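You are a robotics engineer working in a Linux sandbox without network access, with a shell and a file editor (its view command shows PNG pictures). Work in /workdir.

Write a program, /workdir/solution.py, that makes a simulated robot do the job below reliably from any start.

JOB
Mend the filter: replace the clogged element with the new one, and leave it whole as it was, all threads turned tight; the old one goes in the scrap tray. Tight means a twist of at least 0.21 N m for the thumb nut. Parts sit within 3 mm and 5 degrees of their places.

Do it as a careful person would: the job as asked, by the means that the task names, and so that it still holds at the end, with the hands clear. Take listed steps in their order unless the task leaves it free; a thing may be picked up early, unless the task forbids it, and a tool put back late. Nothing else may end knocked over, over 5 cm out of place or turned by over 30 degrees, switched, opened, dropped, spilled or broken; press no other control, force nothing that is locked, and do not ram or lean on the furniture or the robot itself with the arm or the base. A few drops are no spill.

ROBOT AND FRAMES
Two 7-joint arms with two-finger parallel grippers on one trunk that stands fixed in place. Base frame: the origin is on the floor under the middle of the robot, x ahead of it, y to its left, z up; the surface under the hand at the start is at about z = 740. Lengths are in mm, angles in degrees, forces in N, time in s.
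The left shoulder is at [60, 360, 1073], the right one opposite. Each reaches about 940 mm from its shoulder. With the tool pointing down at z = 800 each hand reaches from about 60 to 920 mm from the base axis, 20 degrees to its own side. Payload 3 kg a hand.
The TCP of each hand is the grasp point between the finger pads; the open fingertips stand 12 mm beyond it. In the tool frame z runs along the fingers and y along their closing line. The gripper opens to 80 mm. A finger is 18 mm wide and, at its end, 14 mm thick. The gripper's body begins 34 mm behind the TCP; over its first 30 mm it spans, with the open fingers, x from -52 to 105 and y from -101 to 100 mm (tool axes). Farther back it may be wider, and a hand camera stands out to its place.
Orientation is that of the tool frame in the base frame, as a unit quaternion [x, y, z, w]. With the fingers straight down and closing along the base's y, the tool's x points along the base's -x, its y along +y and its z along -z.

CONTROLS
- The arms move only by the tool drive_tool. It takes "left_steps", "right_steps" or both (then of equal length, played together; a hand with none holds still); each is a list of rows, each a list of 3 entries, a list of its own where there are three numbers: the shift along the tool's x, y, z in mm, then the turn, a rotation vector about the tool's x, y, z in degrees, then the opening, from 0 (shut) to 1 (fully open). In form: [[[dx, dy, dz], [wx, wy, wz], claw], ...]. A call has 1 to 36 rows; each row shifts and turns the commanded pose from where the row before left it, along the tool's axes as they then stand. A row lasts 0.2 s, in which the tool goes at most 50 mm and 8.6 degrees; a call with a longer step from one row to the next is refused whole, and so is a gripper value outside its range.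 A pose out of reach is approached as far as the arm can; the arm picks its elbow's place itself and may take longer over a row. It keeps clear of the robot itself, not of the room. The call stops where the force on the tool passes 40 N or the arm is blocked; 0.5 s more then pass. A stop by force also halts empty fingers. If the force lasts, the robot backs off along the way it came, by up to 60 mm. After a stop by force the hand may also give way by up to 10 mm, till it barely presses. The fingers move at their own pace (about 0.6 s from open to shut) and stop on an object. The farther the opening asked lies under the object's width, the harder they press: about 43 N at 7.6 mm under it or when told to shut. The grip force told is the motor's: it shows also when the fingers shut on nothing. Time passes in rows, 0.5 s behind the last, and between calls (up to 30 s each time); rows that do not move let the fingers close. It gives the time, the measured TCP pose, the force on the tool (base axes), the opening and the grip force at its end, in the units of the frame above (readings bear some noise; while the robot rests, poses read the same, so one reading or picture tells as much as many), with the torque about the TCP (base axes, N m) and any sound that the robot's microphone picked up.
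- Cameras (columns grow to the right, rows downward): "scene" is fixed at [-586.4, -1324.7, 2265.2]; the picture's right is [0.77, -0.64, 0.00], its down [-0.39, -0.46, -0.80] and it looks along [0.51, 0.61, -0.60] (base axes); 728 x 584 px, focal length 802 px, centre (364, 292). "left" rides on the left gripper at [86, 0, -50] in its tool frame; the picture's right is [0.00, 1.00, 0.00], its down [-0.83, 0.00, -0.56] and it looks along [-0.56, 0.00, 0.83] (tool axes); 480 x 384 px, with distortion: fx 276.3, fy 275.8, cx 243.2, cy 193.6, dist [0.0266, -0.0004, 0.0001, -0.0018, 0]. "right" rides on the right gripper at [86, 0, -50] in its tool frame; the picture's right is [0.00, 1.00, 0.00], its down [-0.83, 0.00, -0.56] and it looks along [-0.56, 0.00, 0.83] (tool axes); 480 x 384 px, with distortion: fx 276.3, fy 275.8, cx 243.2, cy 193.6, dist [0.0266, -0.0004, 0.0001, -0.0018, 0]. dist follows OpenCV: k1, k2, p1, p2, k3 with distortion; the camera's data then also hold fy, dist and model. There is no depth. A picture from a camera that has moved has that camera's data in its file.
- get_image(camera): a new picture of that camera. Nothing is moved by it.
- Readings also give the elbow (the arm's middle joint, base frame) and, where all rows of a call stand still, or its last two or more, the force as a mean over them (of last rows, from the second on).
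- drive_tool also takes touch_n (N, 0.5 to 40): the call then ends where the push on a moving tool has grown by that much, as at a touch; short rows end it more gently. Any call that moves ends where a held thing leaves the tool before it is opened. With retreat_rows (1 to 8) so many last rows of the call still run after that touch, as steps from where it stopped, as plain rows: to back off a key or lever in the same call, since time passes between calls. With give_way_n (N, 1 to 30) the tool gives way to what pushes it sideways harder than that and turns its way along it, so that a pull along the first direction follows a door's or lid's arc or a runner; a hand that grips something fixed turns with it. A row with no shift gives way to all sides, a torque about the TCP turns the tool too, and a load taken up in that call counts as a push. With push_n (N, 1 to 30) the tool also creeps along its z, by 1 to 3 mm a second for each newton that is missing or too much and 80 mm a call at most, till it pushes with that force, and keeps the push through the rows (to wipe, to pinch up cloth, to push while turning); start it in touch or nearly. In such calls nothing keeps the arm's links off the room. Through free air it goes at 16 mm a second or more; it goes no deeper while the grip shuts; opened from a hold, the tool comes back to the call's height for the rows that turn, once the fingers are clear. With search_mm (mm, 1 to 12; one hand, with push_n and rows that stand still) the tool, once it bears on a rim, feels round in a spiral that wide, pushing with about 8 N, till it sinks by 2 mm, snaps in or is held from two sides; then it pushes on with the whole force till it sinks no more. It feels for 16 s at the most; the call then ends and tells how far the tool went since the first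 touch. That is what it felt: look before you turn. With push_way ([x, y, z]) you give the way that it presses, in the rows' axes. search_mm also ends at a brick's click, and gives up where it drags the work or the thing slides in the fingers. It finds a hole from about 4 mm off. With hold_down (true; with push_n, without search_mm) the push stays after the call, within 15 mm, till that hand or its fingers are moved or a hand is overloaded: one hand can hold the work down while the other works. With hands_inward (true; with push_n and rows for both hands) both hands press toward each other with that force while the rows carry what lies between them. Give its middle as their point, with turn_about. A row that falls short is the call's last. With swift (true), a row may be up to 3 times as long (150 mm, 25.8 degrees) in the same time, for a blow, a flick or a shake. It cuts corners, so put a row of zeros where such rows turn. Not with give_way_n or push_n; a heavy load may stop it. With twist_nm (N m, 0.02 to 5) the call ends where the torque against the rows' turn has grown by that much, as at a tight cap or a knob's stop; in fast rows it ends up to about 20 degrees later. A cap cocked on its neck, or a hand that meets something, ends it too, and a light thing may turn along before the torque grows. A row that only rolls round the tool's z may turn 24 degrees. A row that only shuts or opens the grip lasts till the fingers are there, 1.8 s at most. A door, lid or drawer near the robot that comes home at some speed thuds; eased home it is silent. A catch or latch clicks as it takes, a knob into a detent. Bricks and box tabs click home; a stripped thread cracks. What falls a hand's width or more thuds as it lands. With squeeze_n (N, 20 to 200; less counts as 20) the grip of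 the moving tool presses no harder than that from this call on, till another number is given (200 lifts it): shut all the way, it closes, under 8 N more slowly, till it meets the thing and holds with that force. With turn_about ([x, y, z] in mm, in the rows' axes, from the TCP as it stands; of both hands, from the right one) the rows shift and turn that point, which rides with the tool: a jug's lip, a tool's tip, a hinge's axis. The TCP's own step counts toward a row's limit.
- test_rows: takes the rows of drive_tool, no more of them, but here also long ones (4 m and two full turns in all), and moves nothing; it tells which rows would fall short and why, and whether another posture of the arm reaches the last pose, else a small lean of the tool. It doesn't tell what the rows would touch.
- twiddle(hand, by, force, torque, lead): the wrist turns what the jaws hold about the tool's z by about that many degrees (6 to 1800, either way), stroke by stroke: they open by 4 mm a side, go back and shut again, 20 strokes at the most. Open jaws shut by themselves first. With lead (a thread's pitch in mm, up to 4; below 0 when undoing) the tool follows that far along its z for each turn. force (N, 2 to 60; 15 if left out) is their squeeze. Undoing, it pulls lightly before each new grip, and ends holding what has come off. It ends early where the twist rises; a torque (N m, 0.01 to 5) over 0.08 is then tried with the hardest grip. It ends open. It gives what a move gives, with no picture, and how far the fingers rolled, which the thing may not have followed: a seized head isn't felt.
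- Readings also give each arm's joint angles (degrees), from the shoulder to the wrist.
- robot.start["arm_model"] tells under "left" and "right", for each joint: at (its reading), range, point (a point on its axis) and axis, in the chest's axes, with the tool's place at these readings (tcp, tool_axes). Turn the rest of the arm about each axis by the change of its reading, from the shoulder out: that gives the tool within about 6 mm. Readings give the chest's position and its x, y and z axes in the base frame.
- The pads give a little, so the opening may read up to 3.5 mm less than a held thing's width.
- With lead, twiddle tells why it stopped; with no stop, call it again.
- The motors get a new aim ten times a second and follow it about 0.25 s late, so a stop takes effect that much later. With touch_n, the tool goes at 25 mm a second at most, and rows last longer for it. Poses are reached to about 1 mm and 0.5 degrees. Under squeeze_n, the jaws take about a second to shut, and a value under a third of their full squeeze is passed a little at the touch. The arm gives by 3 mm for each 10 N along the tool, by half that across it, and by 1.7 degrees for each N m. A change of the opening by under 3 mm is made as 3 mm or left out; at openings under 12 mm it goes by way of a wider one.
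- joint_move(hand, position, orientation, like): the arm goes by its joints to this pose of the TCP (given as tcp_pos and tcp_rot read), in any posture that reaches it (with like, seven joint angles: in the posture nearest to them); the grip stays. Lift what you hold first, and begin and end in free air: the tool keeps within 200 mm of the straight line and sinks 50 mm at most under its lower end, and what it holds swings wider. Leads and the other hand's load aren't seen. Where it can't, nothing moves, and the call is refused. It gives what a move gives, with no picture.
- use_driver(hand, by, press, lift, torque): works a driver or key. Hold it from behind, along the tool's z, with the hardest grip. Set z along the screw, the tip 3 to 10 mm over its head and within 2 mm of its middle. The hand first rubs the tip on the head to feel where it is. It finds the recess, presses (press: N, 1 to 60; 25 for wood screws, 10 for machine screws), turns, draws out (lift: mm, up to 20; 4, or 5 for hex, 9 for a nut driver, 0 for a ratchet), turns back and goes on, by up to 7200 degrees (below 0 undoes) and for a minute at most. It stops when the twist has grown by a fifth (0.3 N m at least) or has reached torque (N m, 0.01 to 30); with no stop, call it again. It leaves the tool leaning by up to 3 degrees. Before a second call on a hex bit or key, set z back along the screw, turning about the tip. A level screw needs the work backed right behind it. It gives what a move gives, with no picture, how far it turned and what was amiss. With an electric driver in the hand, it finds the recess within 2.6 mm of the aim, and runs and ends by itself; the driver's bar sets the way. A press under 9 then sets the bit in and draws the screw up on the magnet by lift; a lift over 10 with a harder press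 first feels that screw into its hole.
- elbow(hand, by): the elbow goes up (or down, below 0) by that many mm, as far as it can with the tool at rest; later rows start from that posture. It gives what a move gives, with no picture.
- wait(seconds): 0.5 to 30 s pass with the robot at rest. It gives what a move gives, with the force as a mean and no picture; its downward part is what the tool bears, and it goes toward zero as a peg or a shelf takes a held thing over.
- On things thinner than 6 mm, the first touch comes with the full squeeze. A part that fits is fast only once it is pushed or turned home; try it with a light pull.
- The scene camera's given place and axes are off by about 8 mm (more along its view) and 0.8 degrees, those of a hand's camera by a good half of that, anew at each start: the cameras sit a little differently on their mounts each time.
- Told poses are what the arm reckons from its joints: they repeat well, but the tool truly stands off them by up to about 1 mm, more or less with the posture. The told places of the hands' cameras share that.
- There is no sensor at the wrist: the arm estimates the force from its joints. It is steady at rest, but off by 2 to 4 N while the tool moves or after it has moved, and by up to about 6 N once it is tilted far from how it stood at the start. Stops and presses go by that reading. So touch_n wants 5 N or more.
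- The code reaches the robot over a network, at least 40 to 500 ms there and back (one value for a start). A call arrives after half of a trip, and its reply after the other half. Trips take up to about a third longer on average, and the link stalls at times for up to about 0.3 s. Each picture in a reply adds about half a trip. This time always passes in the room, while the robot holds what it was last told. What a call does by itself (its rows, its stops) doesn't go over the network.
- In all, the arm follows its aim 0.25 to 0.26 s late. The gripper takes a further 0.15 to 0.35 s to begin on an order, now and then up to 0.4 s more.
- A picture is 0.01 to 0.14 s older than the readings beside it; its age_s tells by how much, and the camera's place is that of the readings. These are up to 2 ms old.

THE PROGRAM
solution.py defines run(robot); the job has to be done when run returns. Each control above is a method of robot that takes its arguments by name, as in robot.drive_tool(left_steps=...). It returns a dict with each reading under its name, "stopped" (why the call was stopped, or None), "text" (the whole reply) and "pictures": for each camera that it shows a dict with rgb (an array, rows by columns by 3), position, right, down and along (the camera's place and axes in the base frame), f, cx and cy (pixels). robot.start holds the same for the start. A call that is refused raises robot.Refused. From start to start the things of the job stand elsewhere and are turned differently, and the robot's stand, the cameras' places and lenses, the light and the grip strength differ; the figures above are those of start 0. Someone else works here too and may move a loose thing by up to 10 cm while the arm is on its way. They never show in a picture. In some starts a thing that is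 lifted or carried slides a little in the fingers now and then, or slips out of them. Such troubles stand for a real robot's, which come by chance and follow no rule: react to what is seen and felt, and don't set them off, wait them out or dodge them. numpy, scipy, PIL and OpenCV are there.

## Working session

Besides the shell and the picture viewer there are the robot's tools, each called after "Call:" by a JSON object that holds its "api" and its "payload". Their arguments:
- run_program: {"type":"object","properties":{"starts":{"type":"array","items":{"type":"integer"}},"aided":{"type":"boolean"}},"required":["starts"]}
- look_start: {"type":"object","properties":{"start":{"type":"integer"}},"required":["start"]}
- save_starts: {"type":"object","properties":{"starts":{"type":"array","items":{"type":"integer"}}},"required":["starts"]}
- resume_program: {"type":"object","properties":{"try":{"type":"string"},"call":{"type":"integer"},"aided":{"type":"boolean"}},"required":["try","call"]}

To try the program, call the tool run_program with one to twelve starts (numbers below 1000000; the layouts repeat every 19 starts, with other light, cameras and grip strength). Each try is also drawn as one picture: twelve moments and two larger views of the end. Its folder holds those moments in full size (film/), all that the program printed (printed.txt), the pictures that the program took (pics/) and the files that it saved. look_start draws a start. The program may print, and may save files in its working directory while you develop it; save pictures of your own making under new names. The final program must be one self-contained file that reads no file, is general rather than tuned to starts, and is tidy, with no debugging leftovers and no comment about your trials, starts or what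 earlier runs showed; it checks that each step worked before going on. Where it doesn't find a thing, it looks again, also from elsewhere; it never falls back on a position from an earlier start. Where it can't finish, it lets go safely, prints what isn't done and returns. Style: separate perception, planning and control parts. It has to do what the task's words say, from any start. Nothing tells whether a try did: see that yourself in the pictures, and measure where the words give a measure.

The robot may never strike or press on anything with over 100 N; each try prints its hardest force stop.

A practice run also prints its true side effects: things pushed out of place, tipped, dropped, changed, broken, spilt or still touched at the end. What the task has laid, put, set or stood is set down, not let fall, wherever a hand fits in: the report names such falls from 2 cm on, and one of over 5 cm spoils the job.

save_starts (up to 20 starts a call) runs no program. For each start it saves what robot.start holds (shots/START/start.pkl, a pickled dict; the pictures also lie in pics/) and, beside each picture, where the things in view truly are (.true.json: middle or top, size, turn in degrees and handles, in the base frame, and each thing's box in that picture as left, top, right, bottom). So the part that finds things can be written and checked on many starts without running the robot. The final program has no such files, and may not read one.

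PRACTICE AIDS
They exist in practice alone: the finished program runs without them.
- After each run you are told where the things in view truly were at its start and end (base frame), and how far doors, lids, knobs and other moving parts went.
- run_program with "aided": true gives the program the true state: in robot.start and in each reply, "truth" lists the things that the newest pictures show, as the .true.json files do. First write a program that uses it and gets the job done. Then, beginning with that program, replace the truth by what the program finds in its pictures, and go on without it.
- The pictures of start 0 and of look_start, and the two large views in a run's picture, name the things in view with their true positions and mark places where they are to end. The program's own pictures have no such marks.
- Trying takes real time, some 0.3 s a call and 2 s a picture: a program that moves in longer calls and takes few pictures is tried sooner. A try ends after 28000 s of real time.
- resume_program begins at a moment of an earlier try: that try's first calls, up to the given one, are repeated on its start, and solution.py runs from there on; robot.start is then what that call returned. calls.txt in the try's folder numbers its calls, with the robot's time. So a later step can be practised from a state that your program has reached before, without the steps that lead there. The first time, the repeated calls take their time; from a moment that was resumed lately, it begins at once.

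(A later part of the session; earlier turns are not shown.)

Call:
{"api": "run_program", "payload": {"starts": [32,33,34,35,36,37,38,39,40,41,42,43]}}

```text
start 32: the program ran to its end; ended at 716 s after 201 calls; force stops 0; side effects: none; picture: runs/027_start32/film.png
truly, at the start (base frame, mm): new element middle [683.0, 144.0, 785.0], turned -4.0 degrees; element retainer middle [760.0, 50.0, 877.0], turned -90.0 degrees; filter cover middle [760.0, 50.0, 850.0], turned -90.0 degrees; thumb nut middle [760.0, 50.0, 918.0], turned -90.0 degrees; clogged element middle [760.0, 50.0, 832.0], turned -90.0 degrees; scrap tray top [750.0, -110.0, 754.0], turned -90.0 degrees
truly, at the end (base frame, mm): new element middle [761.0, 50.0, 832.0], turned 5.0 degrees; element retainer middle [760.0, 50.0, 877.0], turned -32.0 degrees; filter cover middle [759.0, 51.0, 850.0], turned -98.0 degrees; thumb nut middle [760.0, 50.0, 918.0], turned -55.0 degrees; clogged element middle [750.0, -110.0, 789.0], turned 20.0 degrees; scrap tray top [750.0, -110.0, 754.0], turned -90.0 degrees; leaflet middle [965.0, 133.0, 883.0], turned -99.0 degrees; scrap tray middle [750.0, -110.0, 767.0], turned -90.0 degrees
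cover: it slipped out of the fingers
The filter is mended, and the clogged element is in the scrap tray.

start 33: the program ran to its end; ended at 623 s after 172 calls; force stops 0; side effects: none; picture: runs/027_start33/film.png
truly, at the start (base frame, mm): new element middle [401.0, 97.0, 785.0], turned 51.0 degrees; element retainer middle [410.0, 0.0, 877.0], turned -90.0 degrees; filter cover middle [410.0, 0.0, 850.0], turned -90.0 degrees; thumb nut middle [410.0, 0.0, 918.0], turned -90.0 degrees; clogged element middle [410.0, 0.0, 832.0], turned -90.0 degrees; scrap tray top [400.0, -160.0, 754.0], turned -90.0 degrees; leaflet middle [680.0, 70.0, 883.0], turned -81.0 degrees; scrap tray middle [400.0, -160.0, 767.0], turned -90.0 degrees
truly, at the end (base frame, mm): new element middle [410.0, 0.0, 832.0], turned 43.0 degrees; element retainer middle [410.0, 0.0, 877.0], turned -117.0 degrees; filter cover middle [410.0, 0.0, 850.0], turned -104.0 degrees; thumb nut middle [410.0, 0.0, 918.0], turned -90.0 degrees; clogged element middle [402.0, -161.0, 789.0], turned -59.0 degrees; scrap tray top [400.0, -160.0, 754.0], turned -90.0 degrees; scrap tray middle [400.0, -160.0, 767.0], turned -90.0 degrees; leaflet middle [680.0, 70.0, 883.0], turned -81.0 degrees
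The filter is mended, and the clogged element is in the scrap tray.

start 34: the program ran to its end; ended at 650 s after 165 calls; force stops 0; side effects: none; picture: runs/027_start34/film.png
truly, at the start (base frame, mm): new element middle [383.0, 134.0, 785.0], turned -13.0 degrees; element retainer middle [410.0, -50.0, 877.0], turned -90.0 degrees; filter cover middle [410.0, -50.0, 850.0], turned -90.0 degrees; thumb nut middle [410.0, -50.0, 918.0], turned -90.0 degrees; clogged element middle [410.0, -50.0, 832.0], turned -90.0 degrees; scrap tray top [400.0, -210.0, 754.0], turned -90.0 degrees; scrap tray middle [400.0, -210.0, 767.0], turned -90.0 degrees; leaflet middle [709.0, -5.0, 883.0], turned -78.0 degrees
truly, at the end (base frame, mm): new element middle [411.0, -50.0, 832.0], turned -13.0 degrees; element retainer middle [411.0, -50.0, 877.0], turned -175.0 degrees; filter cover middle [410.0, -50.0, 850.0], turned -94.0 degrees; thumb nut middle [410.0, -50.0, 918.0], turned -108.0 degrees; clogged element middle [402.0, -209.0, 789.0], turned -161.0 degrees; scrap tray middle [400.0, -210.0, 767.0], turned -90.0 degrees; leaflet middle [709.0, -5.0, 883.0], turned -78.0 degrees
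The filter is mended, and the clogged element is in the scrap tray.

start 35: the program ran to its end; ended at 567 s after 158 calls; force stops 0; side effects: none; picture: runs/027_start35/film.png
truly, at the start (base frame, mm): new element middle [289.0, 106.0, 785.0], turned 14.0 degrees; element retainer middle [410.0, 0.0, 877.0], turned -90.0 degrees; filter cover middle [410.0, 0.0, 850.0], turned -90.0 degrees; thumb nut middle [410.0, 0.0, 918.0], turned -90.0 degrees; clogged element middle [410.0, 0.0, 832.0], turned -90.0 degrees; scrap tray top [400.0, -160.0, 754.0], turned -90.0 degrees; leaflet middle [651.0, 93.0, 883.0], turned -90.0 degrees
truly, at the end (base frame, mm): new element middle [410.0, 0.0, 832.0], turned 16.0 degrees; element retainer middle [411.0, 0.0, 877.0], turned -138.0 degrees; filter cover middle [410.0, 0.0, 850.0], turned -91.0 degrees; thumb nut middle [410.0, 0.0, 918.0], turned -53.0 degrees; clogged element middle [400.0, -161.0, 789.0], turned -87.0 degrees; scrap tray top [400.0, -160.0, 754.0], turned -90.0 degrees; leaflet middle [651.0, 93.0, 883.0], turned -90.0 degrees; scrap tray middle [400.0, -160.0, 767.0], turned -90.0 degrees
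The filter is mended, and the clogged element is in the scrap tray.

start 36: the program ran to its end; ended at 1481 s after 344 calls; force stops 0; side effects: none; picture: runs/027_start36/film.png
truly, at the start (base frame, mm): new element middle [493.0, 59.0, 785.0], turned -98.0 degrees; element retainer middle [510.0, -50.0, 877.0], turned -90.0 degrees; filter cover middle [510.0, -50.0, 850.0], turned -90.0 degrees; thumb nut middle [510.0, -50.0, 918.0], turned -90.0 degrees; clogged element middle [510.0, -50.0, 832.0], turned -90.0 degrees; scrap tray top [500.0, -210.0, 754.0], turned -90.0 degrees; scrap tray middle [500.0, -210.0, 767.0], turned -90.0 degrees; leaflet middle [713.0, -42.0, 883.0], turned -82.0 degrees
truly, at the end (base frame, mm): new element middle [510.0, -50.0, 832.0], turned -114.0 degrees; element retainer middle [676.0, 180.0, 765.0], turned 179.0 degrees; filter cover middle [511.0, 250.0, 810.0], turned -92.0 degrees; clogged element middle [502.0, -210.0, 789.0], turned -142.0 degrees; scrap tray top [500.0, -210.0, 754.0], turned -90.0 degrees; leaflet middle [713.0, -42.0, 883.0], turned -82.0 degrees
new element: it slipped out of the fingers
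retainer: it slipped out of the fingers
retainer: the hand can't get at it there
retainer: the hand can't get at it there
retainer: the hand can't get at it there
retainer: the hand can't get at it there
retainer: the hand can't get at it there
retainer: the hand can't get at it there
retainer: the hand can't get at it there
retainer: the hand can't get at it there
retainer: the hand can't get at it there
retainer: the hand can't get at it there
retainer: the hand can't get at it there
retainer: the hand can't get at it there
retainer: the hand can't get at it there
retainer: the hand can't get at it there
retainer: the hand can't get at it there
retainer: the hand can't get at it there
retainer: the hand can't get at it there
retainer: the hand can't get at it there
retainer: the hand can't get at it there
retainer: the hand can't get at it there
retainer: the hand can't get at it there
retainer: the hand can't get at it there
retainer: the hand can't get at it there
Stopped: the retainer couldn't be put on the filter. Not done: retainer on the filter, cover on the filter, thumb nut screwed tight.

start 37: the program ran to its end; ended at 576 s after 163 calls; force stops 0; side effects: none; picture: runs/027_start37/film.png
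truly, at the start (base frame, mm): new element middle [378.0, 79.0, 785.0], turned -36.0 degrees; element retainer middle [410.0, -50.0, 877.0], turned -90.0 degrees; filter cover middle [410.0, -50.0, 850.0], turned -90.0 degrees; thumb nut middle [410.0, -50.0, 918.0], turned -90.0 degrees; clogged element middle [410.0, -50.0, 832.0], turned -90.0 degrees; scrap tray top [400.0, -210.0, 754.0], turned -90.0 degrees; leaflet middle [663.0, -53.0, 883.0], turned -101.0 degrees
truly, at the end (base frame, mm): new element middle [410.0, -50.0, 832.0], turned -44.0 degrees; element retainer middle [410.0, -50.0, 877.0], turned -106.0 degrees; filter cover middle [409.0, -50.0, 850.0], turned -104.0 degrees; thumb nut middle [410.0, -50.0, 918.0], turned -85.0 degrees; clogged element middle [401.0, -210.0, 789.0], turned -99.0 degrees; scrap tray top [400.0, -210.0, 754.0], turned -90.0 degrees; leaflet middle [663.0, -53.0, 883.0], turned -101.0 degrees; scrap tray middle [400.0, -210.0, 767.0], turned -90.0 degrees
The filter is mended, and the clogged element is in the scrap tray.

start 38: the program ran to its end; ended at 702 s after 211 calls; force stops 0; side effects: none; picture: runs/027_start38/film.png
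truly, at the start (base frame, mm): new element middle [500.0, -34.0, 785.0], turned -78.0 degrees; element retainer middle [410.0, 0.0, 877.0], turned -90.0 degrees; filter cover middle [410.0, 0.0, 850.0], turned -90.0 degrees; thumb nut middle [410.0, 0.0, 918.0], turned -90.0 degrees; clogged element middle [410.0, 0.0, 832.0], turned -90.0 degrees; scrap tray top [400.0, -160.0, 754.0], turned -90.0 degrees
truly, at the end (base frame, mm): new element middle [409.0, 0.0, 832.0], turned -72.0 degrees; element retainer middle [410.0, 0.0, 877.0], turned -109.0 degrees; filter cover middle [410.0, -1.0, 850.0], turned -91.0 degrees; thumb nut middle [410.0, 0.0, 918.0], turned -10.0 degrees; clogged element middle [397.0, -162.0, 789.0], turned -85.0 degrees; scrap tray top [400.0, -160.0, 754.0], turned -90.0 degrees; scrap tray middle [400.0, -160.0, 767.0], turned -90.0 degrees; leaflet middle [682.0, -10.0, 883.0], turned -94.0 degrees
new element: it slipped out of the fingers
new element: it isn't where it should be
cover: it slipped out of the fingers
The filter is mended, and the clogged element is in the scrap tray.

start 39: the program ran to its end; ended at 576 s after 162 calls; force stops 0; side effects: none; picture: runs/027_start39/film.png
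truly, at the start (base frame, mm): new element middle [344.0, 222.0, 785.0], turned -101.0 degrees; element retainer middle [410.0, 50.0, 877.0], turned -90.0 degrees; filter cover middle [410.0, 50.0, 850.0], turned -90.0 degrees; thumb nut middle [410.0, 50.0, 918.0], turned -90.0 degrees; clogged element middle [410.0, 50.0, 832.0], turned -90.0 degrees; scrap tray top [400.0, -110.0, 754.0], turned -90.0 degrees; leaflet middle [657.0, 59.0, 883.0], turned -103.0 degrees
truly, at the end (base frame, mm): new element middle [410.0, 49.0, 832.0], turned -103.0 degrees; element retainer middle [410.0, 50.0, 877.0], turned -47.0 degrees; filter cover middle [411.0, 50.0, 850.0], turned -87.0 degrees; thumb nut middle [410.0, 50.0, 918.0], turned -98.0 degrees; clogged element middle [400.0, -112.0, 789.0], turned -116.0 degrees; scrap tray top [400.0, -110.0, 754.0], turned -90.0 degrees; leaflet middle [657.0, 59.0, 883.0], turned -103.0 degrees; scrap tray middle [400.0, -110.0, 767.0], turned -90.0 degrees
The filter is mended, and the clogged element is in the scrap tray.

start 40: the program ran to its end; ended at 665 s after 181 calls; force stops 0; side effects: none; picture: runs/027_start40/film.png
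truly, at the start (base frame, mm): new element middle [600.0, 178.0, 785.0], turned 133.0 degrees; element retainer middle [560.0, 50.0, 877.0], turned -90.0 degrees; filter cover middle [560.0, 50.0, 850.0], turned -90.0 degrees; thumb nut middle [560.0, 50.0, 918.0], turned -90.0 degrees; clogged element middle [560.0, 50.0, 832.0], turned -90.0 degrees; scrap tray top [550.0, -110.0, 754.0], turned -90.0 degrees; scrap tray middle [550.0, -110.0, 767.0], turned -90.0 degrees; leaflet middle [809.0, 97.0, 883.0], turned -78.0 degrees
truly, at the end (base frame, mm): new element middle [560.0, 49.0, 832.0], turned 133.0 degrees; element retainer middle [560.0, 50.0, 877.0], turned -91.0 degrees; filter cover middle [560.0, 51.0, 850.0], turned -92.0 degrees; thumb nut middle [560.0, 50.0, 918.0], turned -156.0 degrees; clogged element middle [551.0, -111.0, 789.0], turned -139.0 degrees; scrap tray top [550.0, -110.0, 754.0], turned -90.0 degrees; scrap tray middle [550.0, -110.0, 767.0], turned -90.0 degrees
cover: it slipped out of the fingers
The filter is mended, and the clogged element is in the scrap tray.

start 41: the program ran to its end; ended at 612 s after 163 calls; force stops 0; side effects: none; picture: runs/027_start41/film.png
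truly, at the start (base frame, mm): new element middle [431.0, 149.0, 785.0], turned -147.0 degrees; element retainer middle [460.0, 0.0, 877.0], turned -90.0 degrees; filter cover middle [460.0, 0.0, 850.0], turned -90.0 degrees; thumb nut middle [460.0, 0.0, 918.0], turned -90.0 degrees; clogged element middle [460.0, 0.0, 832.0], turned -90.0 degrees; scrap tray top [450.0, -160.0, 754.0], turned -90.0 degrees; leaflet middle [719.0, 111.0, 883.0], turned -90.0 degrees
truly, at the end (base frame, mm): new element middle [460.0, 0.0, 832.0], turned -146.0 degrees; element retainer middle [460.0, 0.0, 877.0], turned 131.0 degrees; filter cover middle [461.0, 1.0, 850.0], turned -90.0 degrees; thumb nut middle [460.0, 0.0, 918.0], turned -67.0 degrees; clogged element middle [451.0, -162.0, 789.0], turned -101.0 degrees; scrap tray top [450.0, -160.0, 754.0], turned -90.0 degrees; scrap tray middle [450.0, -160.0, 767.0], turned -90.0 degrees; leaflet middle [719.0, 111.0, 883.0], turned -90.0 degrees
The filter is mended, and the clogged element is in the scrap tray.

start 42: the program ran to its end; ended at 593 s after 158 calls; force stops 0; side effects: none; picture: runs/027_start42/film.png
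truly, at the start (base frame, mm): new element middle [475.0, 284.0, 785.0], turned -59.0 degrees; element retainer middle [460.0, 100.0, 877.0], turned -90.0 degrees; filter cover middle [460.0, 100.0, 850.0], turned -90.0 degrees; thumb nut middle [460.0, 100.0, 918.0], turned -90.0 degrees; clogged element middle [460.0, 100.0, 832.0], turned -90.0 degrees; scrap tray top [450.0, -60.0, 754.0], turned -90.0 degrees; leaflet middle [692.0, 167.0, 883.0], turned -73.0 degrees; scrap tray middle [450.0, -60.0, 767.0], turned -90.0 degrees
truly, at the end (base frame, mm): new element middle [460.0, 100.0, 832.0], turned -54.0 degrees; element retainer middle [460.0, 100.0, 877.0], turned -65.0 degrees; filter cover middle [460.0, 100.0, 850.0], turned -92.0 degrees; thumb nut middle [460.0, 100.0, 918.0], turned -29.0 degrees; clogged element middle [450.0, -58.0, 789.0], turned -118.0 degrees; scrap tray top [450.0, -60.0, 754.0], turned -90.0 degrees; leaflet middle [692.0, 167.0, 883.0], turned -73.0 degrees; scrap tray middle [450.0, -60.0, 767.0], turned -90.0 degrees
The filter is mended, and the clogged element is in the scrap tray.

start 43: the program ran to its end; ended at 601 s after 159 calls; force stops 0; side effects: none; picture: runs/027_start43/film.png
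truly, at the start (base frame, mm): new element middle [330.0, -128.0, 785.0], turned -5.0 degrees; element retainer middle [460.0, -100.0, 877.0], turned -90.0 degrees; filter cover middle [460.0, -100.0, 850.0], turned -90.0 degrees; thumb nut middle [460.0, -100.0, 918.0], turned -90.0 degrees; clogged element middle [460.0, -100.0, 832.0], turned -90.0 degrees; scrap tray top [450.0, -260.0, 754.0], turned -90.0 degrees; scrap tray middle [450.0, -260.0, 767.0], turned -90.0 degrees; leaflet middle [672.0, -50.0, 883.0], turned -88.0 degrees
truly, at the end (base frame, mm): new element middle [461.0, -100.0, 832.0], turned -6.0 degrees; element retainer middle [460.0, -100.0, 877.0], turned -132.0 degrees; filter cover middle [461.0, -100.0, 850.0], turned -91.0 degrees; thumb nut middle [460.0, -100.0, 918.0], turned -32.0 degrees; clogged element middle [450.0, -261.0, 789.0], turned -154.0 degrees; scrap tray top [450.0, -260.0, 754.0], turned -90.0 degrees; leaflet middle [672.0, -50.0, 883.0], turned -88.0 degrees; scrap tray middle [450.0, -260.0, 767.0], turned -90.0 degrees
The filter is mended, and the clogged element is in the scrap tray.
```

View /workdir/runs/027_start36/film.png

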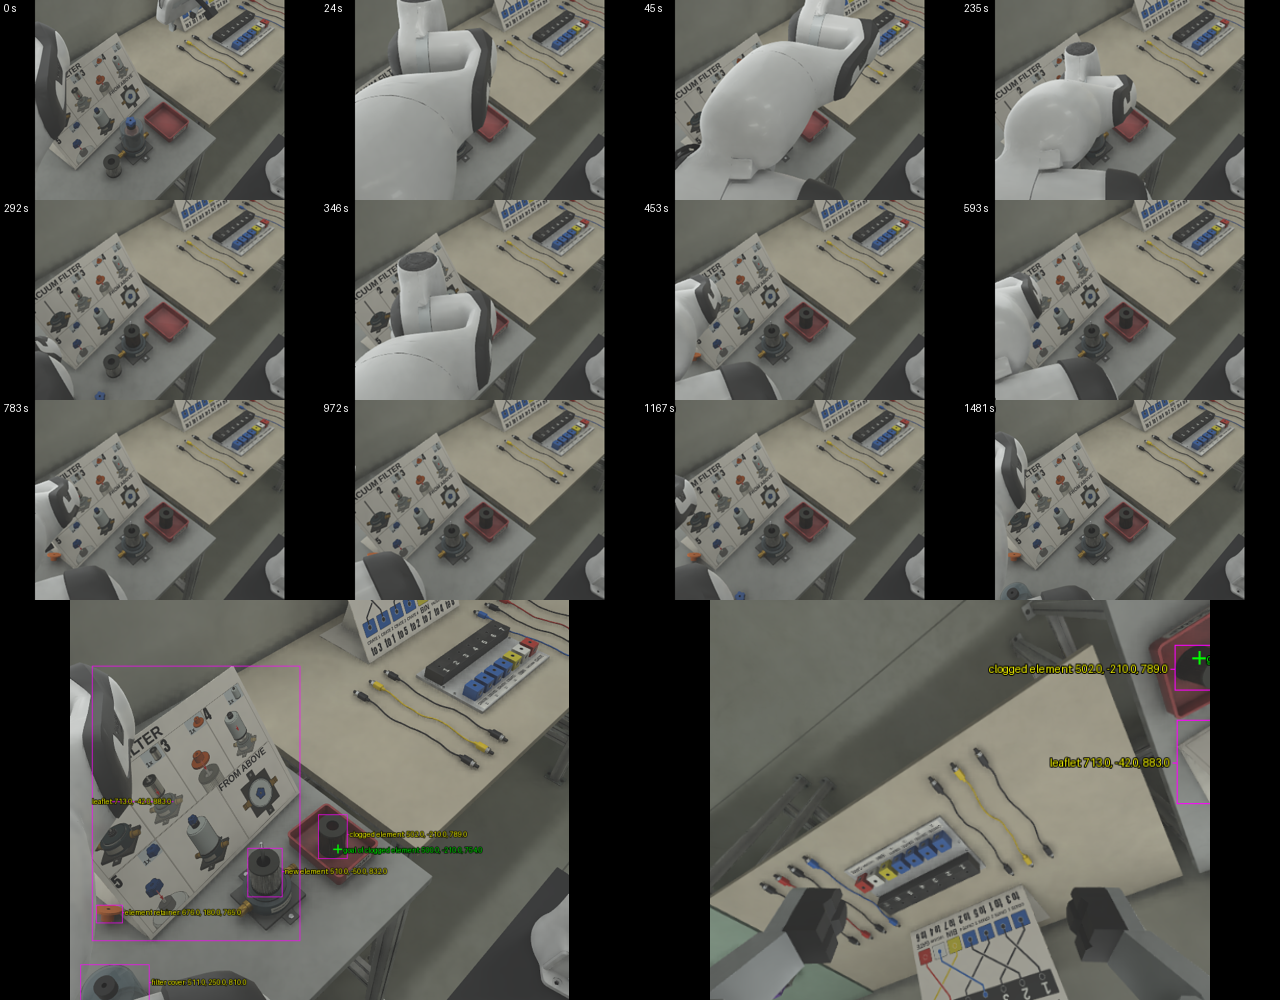

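```bash
cd /workdir && ls runs/027_start36 runs/027_start36/film && ls runs/027_start36/pics | grep png | tail -40 && sed -n 95,175p runs/027_start36/calls.txt | cut -c1-200
```

```text
runs/027_start36:
calls.txt
film
film.png
pics
printed.txt
solution.py

runs/027_start36/film:
00_0s.png
01_24s.png
02_45s.png
03_235s.png
04_292s.png
05_346s.png
06_453s.png
07_593s.png
08_783s.png
09_972s.png
10_1167s.png
11_1481s.png
285_left.png
287_left.png
289_left.png
292_left.png
295_left.png
297_left.png
299_left.png
301_left.png
305_left.png
307_left.png
309_left.png
311_left.png
316_left.png
318_left.png
321_left.png
323_left.png
326_left.png
328_left.png
330_left.png
332_left.png
336_left.png
338_left.png
340_left.png
342_left.png
345_left.png
347_left.png
349_left.png
351_left.png
355_left.png
357_left.png
359_left.png
361_left.png
364_left.png
366_left.png
368_left.png
370_left.png
374_left.png
376_left.png
378_left.png
380_left.png
95 332.0 s drive_tool
96 333.1 s drive_tool
97 335.5 s drive_tool
98 337.3 s drive_tool
99 339.4 s drive_tool
100 340.4 s joint_move
101 345.5 s drive_tool
102 345.7 s get_image
103 349.3 s drive_tool
104 349.6 s get_image
105 356.9 s drive_tool
106 357.1 s get_image
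107 360.7 s drive_tool
108 361.0 s get_image
109 368.1 s drive_tool
110 368.4 s get_image
111 369.5 s drive_tool
112 372.1 s drive_tool
113 374.4 s drive_tool
114 375.3 s drive_tool
115 376.5 s drive_tool
116 379.1 s drive_tool
117 379.4 s get_image
118 380.6 s drive_tool
119 387.4 s drive_tool
120 388.8 s drive_tool
121 390.3 s drive_tool
122 390.6 s get_image
123 395.3 s drive_tool
124 395.6 s get_image
125 396.7 s drive_tool
126 399.4 s drive_tool
127 401.1 s drive_tool
128 402.1 s drive_tool
129 403.3 s drive_tool
130 406.3 s drive_tool
131 407.8 s drive_tool
132 409.6 s drive_tool
133 409.9 s get_image
134 413.4 s drive_tool
135 413.7 s get_image
136 417.0 s drive_tool
137 417.3 s get_image
138 421.3 s drive_tool
139 421.6 s get_image
140 453.3 s drive_tool
141 455.3 s drive_tool
142 455.5 s get_image
143 458.7 s drive_tool
144 458.9 s get_image
145 463.1 s drive_tool
146 463.4 s get_image
147 467.6 s drive_tool
148 467.8 s get_image
149 499.5 s drive_tool
150 501.5 s drive_tool
151 501.8 s get_image
152 504.9 s drive_tool
153 505.2 s get_image
154 509.5 s drive_tool
155 509.8 s get_image
156 513.8 s drive_tool
157 514.0 s get_image
158 546.0 s drive_tool
159 548.0 s drive_tool
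160 548.4 s get_image
161 551.8 s drive_tool
162 552.0 s get_image
163 556.4 s drive_tool
164 556.6 s get_image
165 560.8 s drive_tool
166 561.0 s get_image
167 592.7 s drive_tool
168 594.8 s drive_tool
169 595.1 s get_image
170 598.3 s drive_tool
171 598.7 s get_image
172 603.0 s drive_tool
173 603.3 s get_image
174 607.3 s drive_tool
175 607.6 s get_image
```

```bash
cd /workdir && cat src/a_base.py src/c_plan.py
```

```text
"""Replace the clogged element of a vacuum filter with one arm and its hand camera.

Lengths are in mm, angles in degrees, places in the base frame. The parts of this file:
things (shapes), perception (outline fits), planning (reach and clearance), control (moves)
and the job itself.
"""
from dataclasses import dataclass, field
from itertools import product, takewhile

import cv2
import numpy as np
from scipy.optimize import least_squares
from scipy.spatial.transform import Rotation

UP = np.array([0.0, 0.0, 1.0])


def turn(axis, degrees):
    c, s = np.cos(np.radians(degrees)), np.sin(np.radians(degrees))
    return np.array({"y": [[c, 0, s], [0, 1, 0], [-s, 0, c]], "z": [[c, -s, 0], [s, c, 0], [0, 0, 1]]}[axis])


def unit(v):
    return v / np.maximum(np.linalg.norm(v, axis=-1, keepdims=True), 1e-9)


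def gap_xy(a, b):
    return float(np.hypot(a[0] - b[0], a[1] - b[1]))


@dataclass
class Pose:
    """The frame of a thing (origin in the middle of its foot, z along its axis) or of the tool."""
    at: np.ndarray
    axes: np.ndarray = field(default_factory=lambda: np.eye(3))
    score: float = 0.0

    def __matmul__(self, other):
        return Pose(self.place(other.at), self.axes @ other.axes, other.score)

    def inverse(self):
        return Pose(-self.axes.T @ self.at, self.axes.T)

    def shifted(self, by):
        return Pose(self.at + by, self.axes, self.score)

    def place(self, points):
        return np.asarray(points, float) @ self.axes.T + self.at

    @property
    def lean(self):
        return float(np.degrees(np.arccos(np.clip(self.axes[2, 2], -1, 1))))

    @property
    def heading(self):
        return float(np.degrees(np.arctan2(self.axes[1, 2], self.axes[0, 2])))


# ----------------------------------------------------------------------------- things

@dataclass
class Piece:
    """A convex prism of one tint, or (hollow) the mouths of a bore."""
    ring: np.ndarray
    low: float
    high: float
    tint: str
    hollow: bool = False


def circle(radius, count=32):
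    angles = np.arange(count) * 2 * np.pi / count
    return radius * np.c_[np.cos(angles), np.sin(angles)]


def rectangle(width, depth, count=12):
    corners = np.array([[1, -1], [1, 1], [-1, 1], [-1, -1], [1, -1]]) * [width / 2, depth / 2]
    share = (np.arange(count)[:, None] + 0.5) / count
    return np.vstack([a + (b - a) * share for a, b in zip(corners, corners[1:])])


@dataclass(eq=False)
class Thing:
    name: str
    pieces: list
    side_look: list = None      # the pieces that show when it lies, if they are others
    rests: tuple = ((0, 0),)    # how it can rest on a top: lean of its axis, height of its origin
    yaws: range = range(0, 360, 12)
    seat: float = 0.0           # height of its foot over the bench in the whole filter
    grip: float = 0.0           # height of the TCP over its foot
    width: float = 0.0          # what the jaws close on
    tilts: tuple = (0, 20, 35, -20)     # tilts of the hand to take it with; the first serves at the rod
    rod_tilts: tuple = (-40, 40)        # from which tilt to which the hand may put it on the rod
    rights: int = 20            # the lean from which it rights itself
    play: float = 0.3           # how far it can stand off the rod's axis

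    @property
    def height(self):
        return max(piece.high for piece in self.pieces)

    @property
    def radius(self):
        return max(np.linalg.norm(piece.ring, axis=1).max() for piece in self.pieces)

    def look(self, lean):
        return self.side_look if self.side_look and 50 < lean < 130 else self.pieces

    def middle(self, pose):
        return pose.place(UP * self.height / 2)

    def reversed(self, pose):
        """The pose of the thing in the same place, but end for end."""
        return pose @ Pose(UP * self.height, turn("y", 180), pose.score)


def element(name, side_look=None):
    return Thing(name, [Piece(circle(26.8), 0, 70, "dark"), Piece(circle(11.5, 16), 0, 70, "light", True)],
                 side_look, rests=((0, 0), (90, 27)), yaws=range(0, 180, 12), seat=47, grip=55, width=53,
                 tilts=(45, 55, 20, 0, -20), rod_tilts=(41, 60), play=8)


NUT_HOLE = Piece(circle(3, 16), 0, 16, "blue", True)
KNOB = Piece(circle(14.8), 103, 120, "dark")
NUT = Thing("thumb nut", [Piece(circle(14.4), 0, 16, "blue"), NUT_HOLE],
            rests=((0, 0), (90, 13)), seat=160, grip=15, width=30, rod_tilts=(-25, 25), rights=45)
COVER = Thing("cover", [KNOB, Piece(circle(39), 0, 98, "clear"), Piece(circle(3.3, 16), 103, 120, "light", True)],
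              [KNOB, Piece(circle(39), 7, 99, "clear"), Piece(circle(40.5), 0, 7, "dark")],
              rests=((0, 0), (91, 40.5)), seat=40, grip=117, width=30)
RETAINER = Thing("retainer", [Piece(circle(22.4), 0, 5, "orange"), Piece(circle(10, 16), 10, 21, "orange"),
                              Piece(circle(3.3, 16), 0, 21, "orange", True)],
                 rests=((0, 0), (126, 21), (180, 21)), seat=117, grip=22, width=21, rights=60)
OLD = element("clogged element")
NEW = element("new element", [Piece(circle(27), 0, 5, "dark"), Piece(circle(27), 65, 70, "dark"),
                              Piece(circle(25.5), 5, 65, "light")])
PARTS = (NUT, COVER, RETAINER, OLD, NEW)
TRAY = Thing("scrap tray", [Piece(rectangle(143, 113), 0, 34, "red")], yaws=range(0, 180, 10))
LEAFLET = Thing("leaflet", [Piece(rectangle(297, 420, 16), 0, 1, "cream")], rests=((-63, 132),),
                yaws=range(-48, 49, 6))
FILTER_BASE = Thing("filter base", [Piece(rectangle(17, 138), 14, 31, "brass"), Piece(rectangle(144, 26), 0, 6, "dark"),
                                    Piece(rectangle(100, 100), 0, 6, "dark"), Piece(circle(43), 0, 40, "dark"),
                                    Piece(circle(36), 40, 47, "dark")], yaws=range(0, 180, 2))
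ROD_TIP = 170.0
ROD = Thing("rod", [Piece(circle(3, 4), 47, ROD_TIP, "light"), Piece(circle(11, 8), 47, 56, "dark")])
TRAY_FLOOR = 4.0


# --------------------------------------------------------------------------- planning

TOOL_DOWN = np.diag([-1.0, 1.0, -1.0])
ROLL_RANGE = (-185, 95)     # hand's yaw against its bearing from the shoulder, within the last joint's range
HAND_BOXES = np.array([[[-24, -102, -64], [24, 102, -34]], [[-33, -104, -155], [33, 104, -64]],
                       [[-53, -19, -100], [0, 19, -42]], [[0, -18, -100], [106, 18, -43]],
                       [[0, -18, -90], [116, 18, -55]], [[-50, -50, -290], [50, 50, -100]]], float)
FULL_OPENING = 80.0
FOREARM_BULGE = 70.0
CLEAR_OF_TRUNK = 280.0
PARKING = np.array([40.0, 220.0, 0.0])      # from the rod to the middle of the area where parts are put aside
CAMERA = np.array([86.0, 0.0, -50.0])


@dataclass
class Aim:
    """A place for the TCP. The hand leans by tilt toward the bearing yaw, its camera uppermost."""
    at: np.ndarray
    yaw: float
    tilt: float = 0.0

    @property
    def pose(self):
        return Pose(self.at, turn("z", self.yaw) @ TOOL_DOWN @ turn("y", self.tilt))

    def shifted(self, by):
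        return Aim(self.at + by, self.yaw, self.tilt)

    def at_least(self, height):
        return self.shifted(UP * max(0, height - self.at[2]))

    def resembles(self, other):
        swing = abs(self.yaw - other.yaw) + 2 * abs(self.tilt - other.tilt)
        return np.linalg.norm(self.at - other.at) < 8 and swing < 25

    def steps_to(self, other, length, angle):
        swing = np.hypot(other.yaw - self.yaw, other.tilt - self.tilt)
        count = int(np.ceil(max(np.linalg.norm(other.at - self.at) / length, swing / angle, 1)))
        return [Aim(self.at + (other.at - self.at) * s, self.yaw + (other.yaw - self.yaw) * s,
                    self.tilt + (other.tilt - self.tilt) * s) for s in np.arange(1, count + 1) / count]


def steps_through(aims, length, angle):
    return [step for a, b in zip(aims, aims[1:]) for step in a.steps_to(b, length, angle)]


class Chain:
    """The arm's joints: tells whether it can follow a path with room left in every joint."""

    def __init__(self, model, chest):
        self.rest, self.limits = np.array(model["at"]), np.array(model["range"])
        self.points, self.axes = chest.place(model["point"]), unit(np.array(model["axis"]) @ chest.axes.T)
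        self.tool = chest @ Pose(np.array(model["tcp"]), np.array(model["tool_axes"]).T)

    def bearing(self, at):
        return float(np.degrees(np.arctan2(at[1] - self.points[0, 1], at[0] - self.points[0, 0])))

    def stretch(self, aim):
        """How far the wrist is from the shoulder at an aim, as a share of the arm's length."""
        shoulder, wrist = aim.pose.inverse().place(self.points[0]), self.tool.inverse().place(self.points[4])
        length = np.linalg.norm(self.points[[0, 4]] - self.points[3], axis=1).sum()
        return np.hypot(np.hypot(*shoulder[:2]) - np.hypot(*wrist[:2]), shoulder[2] - wrist[2]) / length

    def forward(self, joints):
        spins = Rotation.from_rotvec(self.axes * np.radians(joints - self.rest)[:, None]).as_matrix()
        link, points, axes = Pose(np.zeros(3)), [], []
        for point, axis, spin in zip(self.points, self.axes, spins):
            points.append(link.place(point))
            axes.append(link.axes @ axis)
            link = link @ Pose(point - spin @ point, spin)
        return link @ self.tool, np.array(points), np.array(axes)

    def room(self, joints):
        return np.minimum(joints - self.limits[:, 0], self.limits[:, 1] - joints)

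    def follow(self, joints, aims):
        """Points in the forearm at each of some aims, or None where the arm would run into a limit."""
        least, places = np.minimum(self.room(joints) - 3, 10), []
        for aim in aims:
            goal = aim.pose
            for _ in range(8):
                tool, points, axes = self.forward(joints)
                miss = np.r_[(goal.at - tool.at) / 300, Rotation.from_matrix(goal.axes @ tool.axes.T).as_rotvec()]
                if np.linalg.norm(miss) < 0.004:
                    break
                rates = np.vstack([np.cross(axes, tool.at - points).T / 300, axes.T])
                joints = joints + np.degrees(rates.T @ np.linalg.solve(rates @ rates.T + 1e-3 * np.eye(6), miss))
            if np.linalg.norm(miss) >= 0.004 or (self.room(joints) < least).any():
                return None
            middle = points[4] + (points[3] - points[4]) * np.array([0, 0.2, 0.4, 0.7])[:, None]
            places.append(np.vstack([middle, middle[:3] - FOREARM_BULGE * axes[5]]))
        return places


def surface(thing, pose):
    """Points on the surface of a thing."""
    points = []
    for piece in thing.pieces:
        if not piece.hollow:
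            heights = np.linspace(piece.low, piece.high, int((piece.high - piece.low) / 10) + 2)
            shares = [] if thing is TRAY else np.arange(0, 1, 14 / np.abs(piece.ring).max())
            layers = [(1, z) for z in heights] + [(s, z) for s in shares for z in (piece.low, piece.high)]
            points += [np.c_[piece.ring * share, np.full(len(piece.ring), z)] for share, z in layers]
    return pose.place(np.vstack(points))


def finger_boxes(opening):
    half = opening / 2
    boxes = np.array([[[-9, half, -10], [9, half + 15, 12]], [[-11, half, -34], [11, half + 27, -10]]])
    return np.vstack([boxes, boxes * [1, -1, 1]])


def box_distance(points, boxes):
    beyond = np.abs(points[:, None] - boxes.mean(axis=1)) - np.abs(boxes[:, 1] - boxes[:, 0]) / 2
    distances = np.linalg.norm(np.maximum(beyond, 0), axis=-1) + np.minimum(beyond.max(axis=-1), 0)
    return float(distances.min(initial=99))


def lowest_corner(tool, boxes):
    return float(tool.at[2] + (boxes * tool.axes[2]).min(axis=1).sum(axis=1).min())


def lowest_edge(thing, pose):
    up = pose.axes[2]
    return pose.at[2] + min((piece.ring @ up[:2]).min() + min(piece.low * up[2], piece.high * up[2])
                            for piece in thing.pieces)


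def distance_to(thing, pose, points):
    """From the nearest of some points to the cylinder around a thing."""
    own = pose.inverse().place(points)
    beside = np.hypot(own[:, 0], own[:, 1]) - thing.radius
    beyond = np.abs(own[:, 2] - thing.height / 2) - thing.height / 2
    return float(np.maximum(beside, beyond).min(initial=99))


def gaps(tool, opening, cloud, load=None):
    """The distances from obstacle points to the hand's body, to its fingers and to what it holds."""
    local = tool.inverse().place(cloud)
    local = local[(np.abs(local - [0, 0, -90]) < [170, 150, 240]).all(axis=1)]
    to_load = distance_to(*load, local) if load else 99
    return box_distance(local, HAND_BOXES), box_distance(local, finger_boxes(opening)), to_load


def pinches(tool, opening, cloud):
    """Whether any obstacle point lies between the jaws."""
    return bool((np.abs(tool.inverse().place(cloud) - [0, 0, -11]) < [9, opening / 2, 23]).all(axis=1).any())


def clearance(tool, opening, cloud):
    """The room around a slowly moving hand, less a margin that is smaller at the fingers."""
    to_body, to_fingers, _ = gaps(tool, opening, cloud)
    return min(to_body - 6, 3 * (to_fingers - 1))


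@dataclass
class Scene:
    """Where the filter's rod meets the bench, and where each thing was last seen."""
    rod: np.ndarray = None
    places: dict = field(default_factory=dict)
    bare: np.ndarray = None     # spots of the bench that are clear of all else

    @property
    def bench(self):
        return self.rod[2]

    def around_rod(self, thing):
        pose = self.places[thing]
        return gap_xy(pose.at, self.rod) < 10 and pose.lean < 15 and pose.at[2] < self.bench + ROD_TIP + 3

    @property
    def stacked(self):
        """The parts on the rod, the uppermost first."""
        return [thing for thing in PARTS if thing in self.places and self.around_rod(thing)]

    @property
    def loose(self):
        return [thing for thing in PARTS if thing in self.places and not self.around_rod(thing)]

    def over_tray(self, thing, pose, margin=0):
        middle = self.places[TRAY].inverse().place(thing.middle(pose))
        return bool((np.abs(middle[:2]) < TRAY.pieces[0].ring.max(axis=0) - margin).all())

    def in_tray(self, thing):
        pose = self.places[thing]
        return self.over_tray(thing, pose, 12) and thing.middle(pose)[2] < self.bench + 45

    def possible(self, thing, pose):
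        """Whether a thing could be there: not inside another one, and not behind the leaflet."""
        middle = thing.middle(pose)
        if middle[2] < self.bench + 40 and gap_xy(middle, self.rod) < 38 + min(thing.radius, thing.height / 2):
            return False
        if LEAFLET in self.places and thing is not LEAFLET:
            on_sheet = self.places[LEAFLET].inverse().place(middle)
            if on_sheet[2] < 5 and abs(on_sheet[1]) < LEAFLET.pieces[0].ring[:, 1].max():
                return False
        twin = self.places.get({OLD: NEW, NEW: OLD}.get(thing))
        return twin is None or np.linalg.norm(thing.middle(twin) - middle) > 35

    def without(self, things):
< truncated lines 347-424 >
...aw - other + 180) % 360 - 180), 0) for other in used)
            costs.append(np.linalg.norm(sight) + 4 * max(45 - free, 0) + 3 * sameness
                         + 0.5 * abs(aim.yaw - self.chain.bearing(target) - roll))
        return cheapest(aims, costs)

    def crossings(self, start, goal):
        """Ways between two aims: straight, with the hand upright between them, and drawn in."""
        yield [start, goal]
        if abs(start.tilt) + abs(goal.tilt) > 10:
            yield [start, Aim(start.at, start.yaw), Aim(goal.at, goal.yaw), goal]
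        inward = [aim.shifted(unit((self.chain.points[0] - aim.at) * [1, 1, 0]) * 130) for aim in (start, goal)]
        yield [start, *inward, goal]

    def route(self, start, joints, goal, opening, load=None, then=None):
        """The lowest clear way to a goal (and on down to then) that the arm can follow, or None."""
        if self.chain.stretch(goal) > 0.99:
            return None
        cloud = self.scene.cloud()
        lowest = min(start.at[2], goal.at[2])
        levels = np.arange(lowest, max(start.at[2], goal.at[2], lowest + 300) + 1, 25)
        for margin, crossing in product((20, 11), self.crossings(start, goal)):
            for level in levels:
                across = [aim.at_least(level) for aim in crossing]
                if all(self.over_bench(aim, opening, load) > 15 and min(gaps(aim.pose, opening, cloud, load)) > margin
                       for aim in steps_through(across, 12, 6)):
                    way = [start, *across, goal]
                    forearm = self.chain.follow(joints, steps_through(way + ([then] if then else []), 60, 15))
                    if forearm and self.forearm_clear(np.vstack(forearm), cloud):
                        return way[1:]
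                    break
        return None

    def forearm_clear(self, forearm, cloud):
        if self.scene.rod is None:
            return True
        lowest = forearm[:, 2].min()
        distances = np.linalg.norm(forearm[:, None] - cloud[cloud[:, 2] > lowest - 80], axis=-1)
        return lowest > self.scene.bench + 80 and distances.min(initial=99) > 80

    def reaches(self, aim, cloud):
        """Whether the arm, coming from its rest, can be at an aim."""
        forearm = self.chain.follow(self.chain.rest, Aim(self.chain.tool.at, 0).steps_to(aim, 80, 20))
        return bool(forearm) and self.forearm_clear(forearm[-1], cloud)

    def grasps(self, thing, pose, on_rod=False):
        """The grasps of a thing, the handiest first."""
        if pose.lean > 6 and not on_rod:
            return self.grasps_across(thing, pose) + self.grasps_anyhow(thing, pose)
        point = pose.place(UP * thing.grip)
        return [Grasp(pose, [tips_above(Aim(point, yaw, tilt), point[2] - 12) for yaw in self.yaws(point)], thing.width)
                for tilt in (thing.tilts[:1] if on_rod else thing.tilts)]

    def grasps_across(self, thing, pose):
        """A thing that lies is taken across its axis, so that tilting the hand stands it up.

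        The clogged element may stay on its side, if the upright hand reaches the tray."""
        grasps = []
        for seen in (pose, thing.reversed(pose)) if thing in (OLD, NEW) and pose.lean > 60 else [pose]:
            grip, width = grip_of(thing, seen)
            point, skin = seen.place(UP * grip), surface(thing, seen)
            for way in [None] if seen.lean > 174 else [seen.heading, seen.heading + 180]:
                for tilt in range(-35, 66, 5):
                    aims = [tips_above(palm_clear(Aim(point, yaw, tilt), skin), self.scene.bench + 2)
                            for yaw in self.yaws(point, way)]
                    grasps += [Grasp(seen, aims, width)] if aims else []
        as_it_lies = thing is OLD and self.chain.stretch(Aim(self.scene.places[TRAY].at, 0)) < 0.95
        return sorted(grasps, key=lambda grasp: abs(grasp.aims[0].tilt) if as_it_lies else grasp.awkwardness)

    def grasps_anyhow(self, thing, pose):
        """A small thing that lies in a tight place can be taken from any side, to be put down in the open."""
        point, width = thing.middle(pose), 2 * thing.radius
        return [Grasp(pose, [tips_above(Aim(point, yaw, tilt), lowest_edge(thing, pose) + lift)
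                             for yaw in self.yaws(point)], width, width - 4)
                for lift, tilt in product((2, 9), (0, 20, 35, 50, -20)) if thing in (NUT, RETAINER)]

    def obstacles(self, at_rod, *known):
        """At the rod, the grips of the parts are known to fit the rod and the other parts on it."""
        return self.scene.cloud(*known, *([ROD, *self.scene.stacked] if at_rod else []))

    def approach(self, thing, start, joints):
        """The handiest grasp that can be reached: itself, its aim, the opening and the way there."""
        scene, pose = self.scene, self.scene.places[thing]
        on_rod = scene.around_rod(thing)
        others = self.obstacles(on_rod, thing)
        cloud = others if pose.lean < 6 or on_rod else scene.cloud()
        hover = max(70, scene.bench + ROD_TIP + 30 - pose.at[2] - thing.grip) if on_rod else 70
        for grasp in self.grasps(thing, pose, on_rod):
            aims = [aim for aim in grasp.aims if not any(aim.resembles(other) for other in self.failed)]
            for opening in (min(grasp.width + 30, FULL_OPENING), grasp.width + 12):
                for aim in self.ranked(aims, opening, cloud, start.yaw):
                    if not pinches(aim.pose, opening, others) and (pose.lean < 6 or self.reaches(aim, cloud)):
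                        way = self.route(start, joints, aim.shifted(UP * hover), opening, then=aim)
                        if way:
                            return grasp, aim, opening, way
        return None

    def in_the_way(self, thing, start, joints):
        """The fewest other parts that have to be moved before the hand gets at a thing."""
        scene = self.scene
        loose, stacked = ([other for other in parts if other is not thing] for parts in (scene.loose, scene.stacked))
        loose.sort(key=lambda other: gap_xy(scene.places[other].at, scene.places[thing].at))
        tops = [stacked[:count + 1] for count in range(len(stacked))]
        for others in [[other] for other in loose] + [loose] + tops + [loose + stacked]:
            freed = Planner(self.chain, scene.without(others))
            if others and (freed.approach(thing, start, joints) or freed.shove(thing, start, joints)):
                return others
        return []

    def shove(self, thing, start, joints):
        """How the shut fingers can push a thing to a freer place: their way there, their aim and the push."""
        pose, cloud = self.scene.places[thing], self.scene.cloud(thing)
        skin = surface(thing, pose)
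        everything = np.vstack([cloud, skin])
        if pose.lean > 30:
            levels = thing.middle(pose)[2] - 9 + np.array([0, -1, 0.5, 1]) * np.ptp(skin[:, 2]) / 2
        else:
            levels = pose.at[2] + np.linspace(0, min(25, thing.height - 5), 4)
        for push in self.pushes(thing, pose, cloud):
            for level in np.maximum(levels, self.scene.bench + 2):
                aims = [aim_behind(skin, thing.middle(pose), unit(push), level, yaw, tilt)
                        for yaw in self.yaws(pose.at) for tilt in (0, 20, 40, -20)]
                for aim in self.ranked(aims, 0, everything, start.yaw)[:6]:
                    if all(clearance(step.pose, 0, cloud) > -3 and self.chain.stretch(step) < 0.985
                           for step in aim.steps_to(aim.shifted(push), 12, 1)):
                        way = self.route(start, joints, aim.shifted(UP * 70), 0, then=aim)
                        if way:
                            return way, aim, push
        return None

    def pushes(self, thing, pose, cloud):
        """Unhindered shifts of a thing that keep it on the bench, in different directions.

        First come those after which it can be taken, then those that bring it nearer to open bench."""
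        def free(shift):
            return distance_to(thing, pose.shifted(shift), cloud)

        to_bare = (self.scene.bare - thing.middle(pose)) * [1, 1, 0]
        to_open = (self.scene.rod + PARKING - thing.middle(pose)) * [1, 1, 0]
        shifts, least = [], min(free(0), 0) - 3
        for way in np.c_[circle(1, 24), np.zeros(24)]:
            unhindered = takewhile(lambda shift: free(shift) > least, way * np.arange(10, 140, 10)[:, None])
            shifts += [shift for shift in list(unhindered)[3::3]
                       if min(way) > -0.01 or np.linalg.norm(to_bare - shift, axis=1).min(initial=99) < 15]
        roomy = cheapest(shifts, [0.6 * np.linalg.norm(shift) - min(free(shift), 70) for shift in shifts])
        gains = [np.linalg.norm(to_open) - np.linalg.norm(to_open - shift) for shift in shifts]
        onward = cheapest(shifts, [-gain if gain > 25 else np.inf for gain in gains])
        given = []
        for rank, shift in enumerate(roomy + onward):
            if all(unit(shift) @ unit(other) < 0.99 for other in given) and (
                    rank >= len(roomy) or np.isfinite(self.grasp_cost(thing, pose.shifted(shift), cloud))):
                given.append(shift)
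                yield shift

    def deliveries(self, thing, held, foot, tilt, rolls=ROLL_RANGE):
        return [aim_to_stand(thing, held, foot, yaw, tilt) for yaw in self.yaws(foot, rolls=rolls)]

    def parking(self, thing, roomy):
        """Bare spots left of the filter and their costs: low where near it and far from other things."""
        scene = self.scene
        spots = scene.bare[(np.abs(scene.bare - scene.rod - PARKING) < [101, 221, 1]).all(axis=1)]
        reach = np.linalg.norm(spots[:, :2] - self.chain.points[0, :2], axis=1)
        costs = np.linalg.norm(spots - scene.rod, axis=1) + np.maximum(400 - reach, 0) + 2 * np.maximum(reach - 680, 0)
        for other, pose in scene.places.items():
            free = np.linalg.norm(spots[:, None, :2] - surface(other, pose)[:, :2], axis=-1).min(axis=1) - thing.radius
            wanted = max(55, 90 * (other is LEAFLET or thing is NEW), 260 * (other is self.blocked),
                         130 * (roomy or {thing, other} == {COVER, NEW}))
            costs += np.where(free < 25, np.inf, 3 * np.maximum(wanted - free, 0))
        return [(spots[i], costs[i] / 5) for i in cheapest(range(len(spots)), costs)]

    def set_downs(self, thing, held, opening, yaw):
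        """Aims and spots to set a held thing down: upright, else leaning so little that it rights itself.

        Failing that, it is laid on its side so that the next grasp can stand it up."""
        near, roomy = self.parking(thing, False), self.parking(thing, True)
        cloud, tilt = self.scene.cloud(), upright_tilt(held)
        for lean in [*range(0, thing.rights + 1, 5), *range(thing.rests[1][0], 185, 5)]:
            spots = roomy if lean else near
            for some in (spots[:12:3], spots[12:60:8], spots[60:180:15]):
                choices = [(aim, spot, cost + self.cost(aim, opening, cloud, yaw)) for spot, cost in some
                           for aim in self.deliveries(thing, held, spot, tilt - np.copysign(lean, tilt))]
                choices = cheapest(choices, [cost for *_, cost in choices])
                if lean > thing.rights:
                    choices = cheapest(choices, [cost + self.regrasp_cost(thing, aim.pose @ held, cloud)
                                                 for aim, _, cost in choices])
                yield from ((aim, spot) for aim, spot, _ in choices[:12])

    def regrasp_cost(self, thing, pose, cloud):
        """The cost of taking a thing up again that is let go at a pose and comes to lie on its side."""
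        lean, height = thing.rests[1]
        middle, axes = thing.middle(pose), turn("z", pose.heading) @ turn("y", lean)
        if np.linalg.norm(cloud[:, :2] - middle[:2], axis=1).min() < np.hypot(thing.height / 2, thing.radius) + 15:
            return np.inf
        foot = middle - axes[:, 2] * thing.height / 2
        return self.grasp_cost(thing, Pose(np.array([foot[0], foot[1], self.scene.bench + height]), axes), cloud)

    def grasp_cost(self, thing, pose, cloud):
        """The cost of the handiest grasp that would fit a thing at a pose."""
        grasps = (self.grasps_across if pose.lean > 6 else self.grasps)(thing, pose)
        cloud = np.vstack([cloud, surface(thing, pose)]) if pose.lean > 6 else cloud
        for grasp in grasps:
            for aim in grasp.aims:
                cost = self.cost(aim, grasp.width + 12, cloud, aim.yaw)
                if np.isfinite(cost) and self.reaches(aim, cloud):
                    return cost + 3 * grasp.awkwardness
        return np.inf


def cheapest(choices, costs):
    return [choices[i] for i in np.argsort(costs) if np.isfinite(costs[i])]


def grip_of(thing, pose):
    """Where along its axis a thing is taken, and its width there."""
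    if pose.lean > 30 and thing in (NUT, RETAINER):
        body = thing.pieces[0]
        return (body.low + body.high) / 2, 2 * thing.radius
    if pose.lean > 30 and thing is COVER:
        return thing.height - 6, thing.width
    return thing.grip, thing.width


def tips_above(aim, floor):
    return aim.shifted(UP * max(0, floor - lowest_corner(aim.pose, finger_boxes(0))))


def palm_clear(aim, skin):
    """An aim drawn back along the tool, by 8 mm at most, till the hand's body is clear of some points."""
    room = box_distance(aim.pose.inverse().place(skin), HAND_BOXES)
    return aim.shifted(-aim.pose.axes[:, 2] * np.clip(7 - room, 0, 8))


def upright_tilt(held):
    """The tilt of the hand at which a held thing is upright."""
    return float(np.degrees(np.arctan2(held.axes[0, 2], -held.axes[2, 2])))


def centred(held):
    """A pose in the tool's frame as the shut jaws leave it: its axis midway between them."""
    return Pose(held.at * [1, 0, 1], turn("y", 180 - upright_tilt(held)), held.score)


def aim_to_stand(thing, held, foot, yaw, tilt):
    """The aim at which a held thing's middle is over a point, and its lowest edge on that level."""
    pose = Aim(np.zeros(3), yaw, tilt).pose @ held
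    return Aim(foot - [*thing.middle(pose)[:2], lowest_edge(thing, pose)], yaw, tilt)


def aim_behind(skin, middle, way, level, yaw, tilt):
    """The aim at which the shut fingers, their tips on a level, are about to push some points along a way."""
    aim, fingers = Aim(np.zeros(3), yaw, tilt), finger_boxes(0)[::2]
    front = (fingers * (way @ aim.pose.axes)).max(axis=1).sum(axis=1).max()
    back = ((skin[skin[:, 2] > level - 2] - middle) @ way).min()
    spot = middle + way * (back - front - 3)
    return aim.shifted([spot[0], spot[1], level - lowest_corner(aim.pose, fingers)])


def aim_to_see(target, in_tool, yaw, tilt):
    """The aim at which a point lies at a given place in the tool's frame."""
    return Aim(target - Aim(np.zeros(3), yaw, tilt).pose.place(in_tool), yaw, tilt)
```

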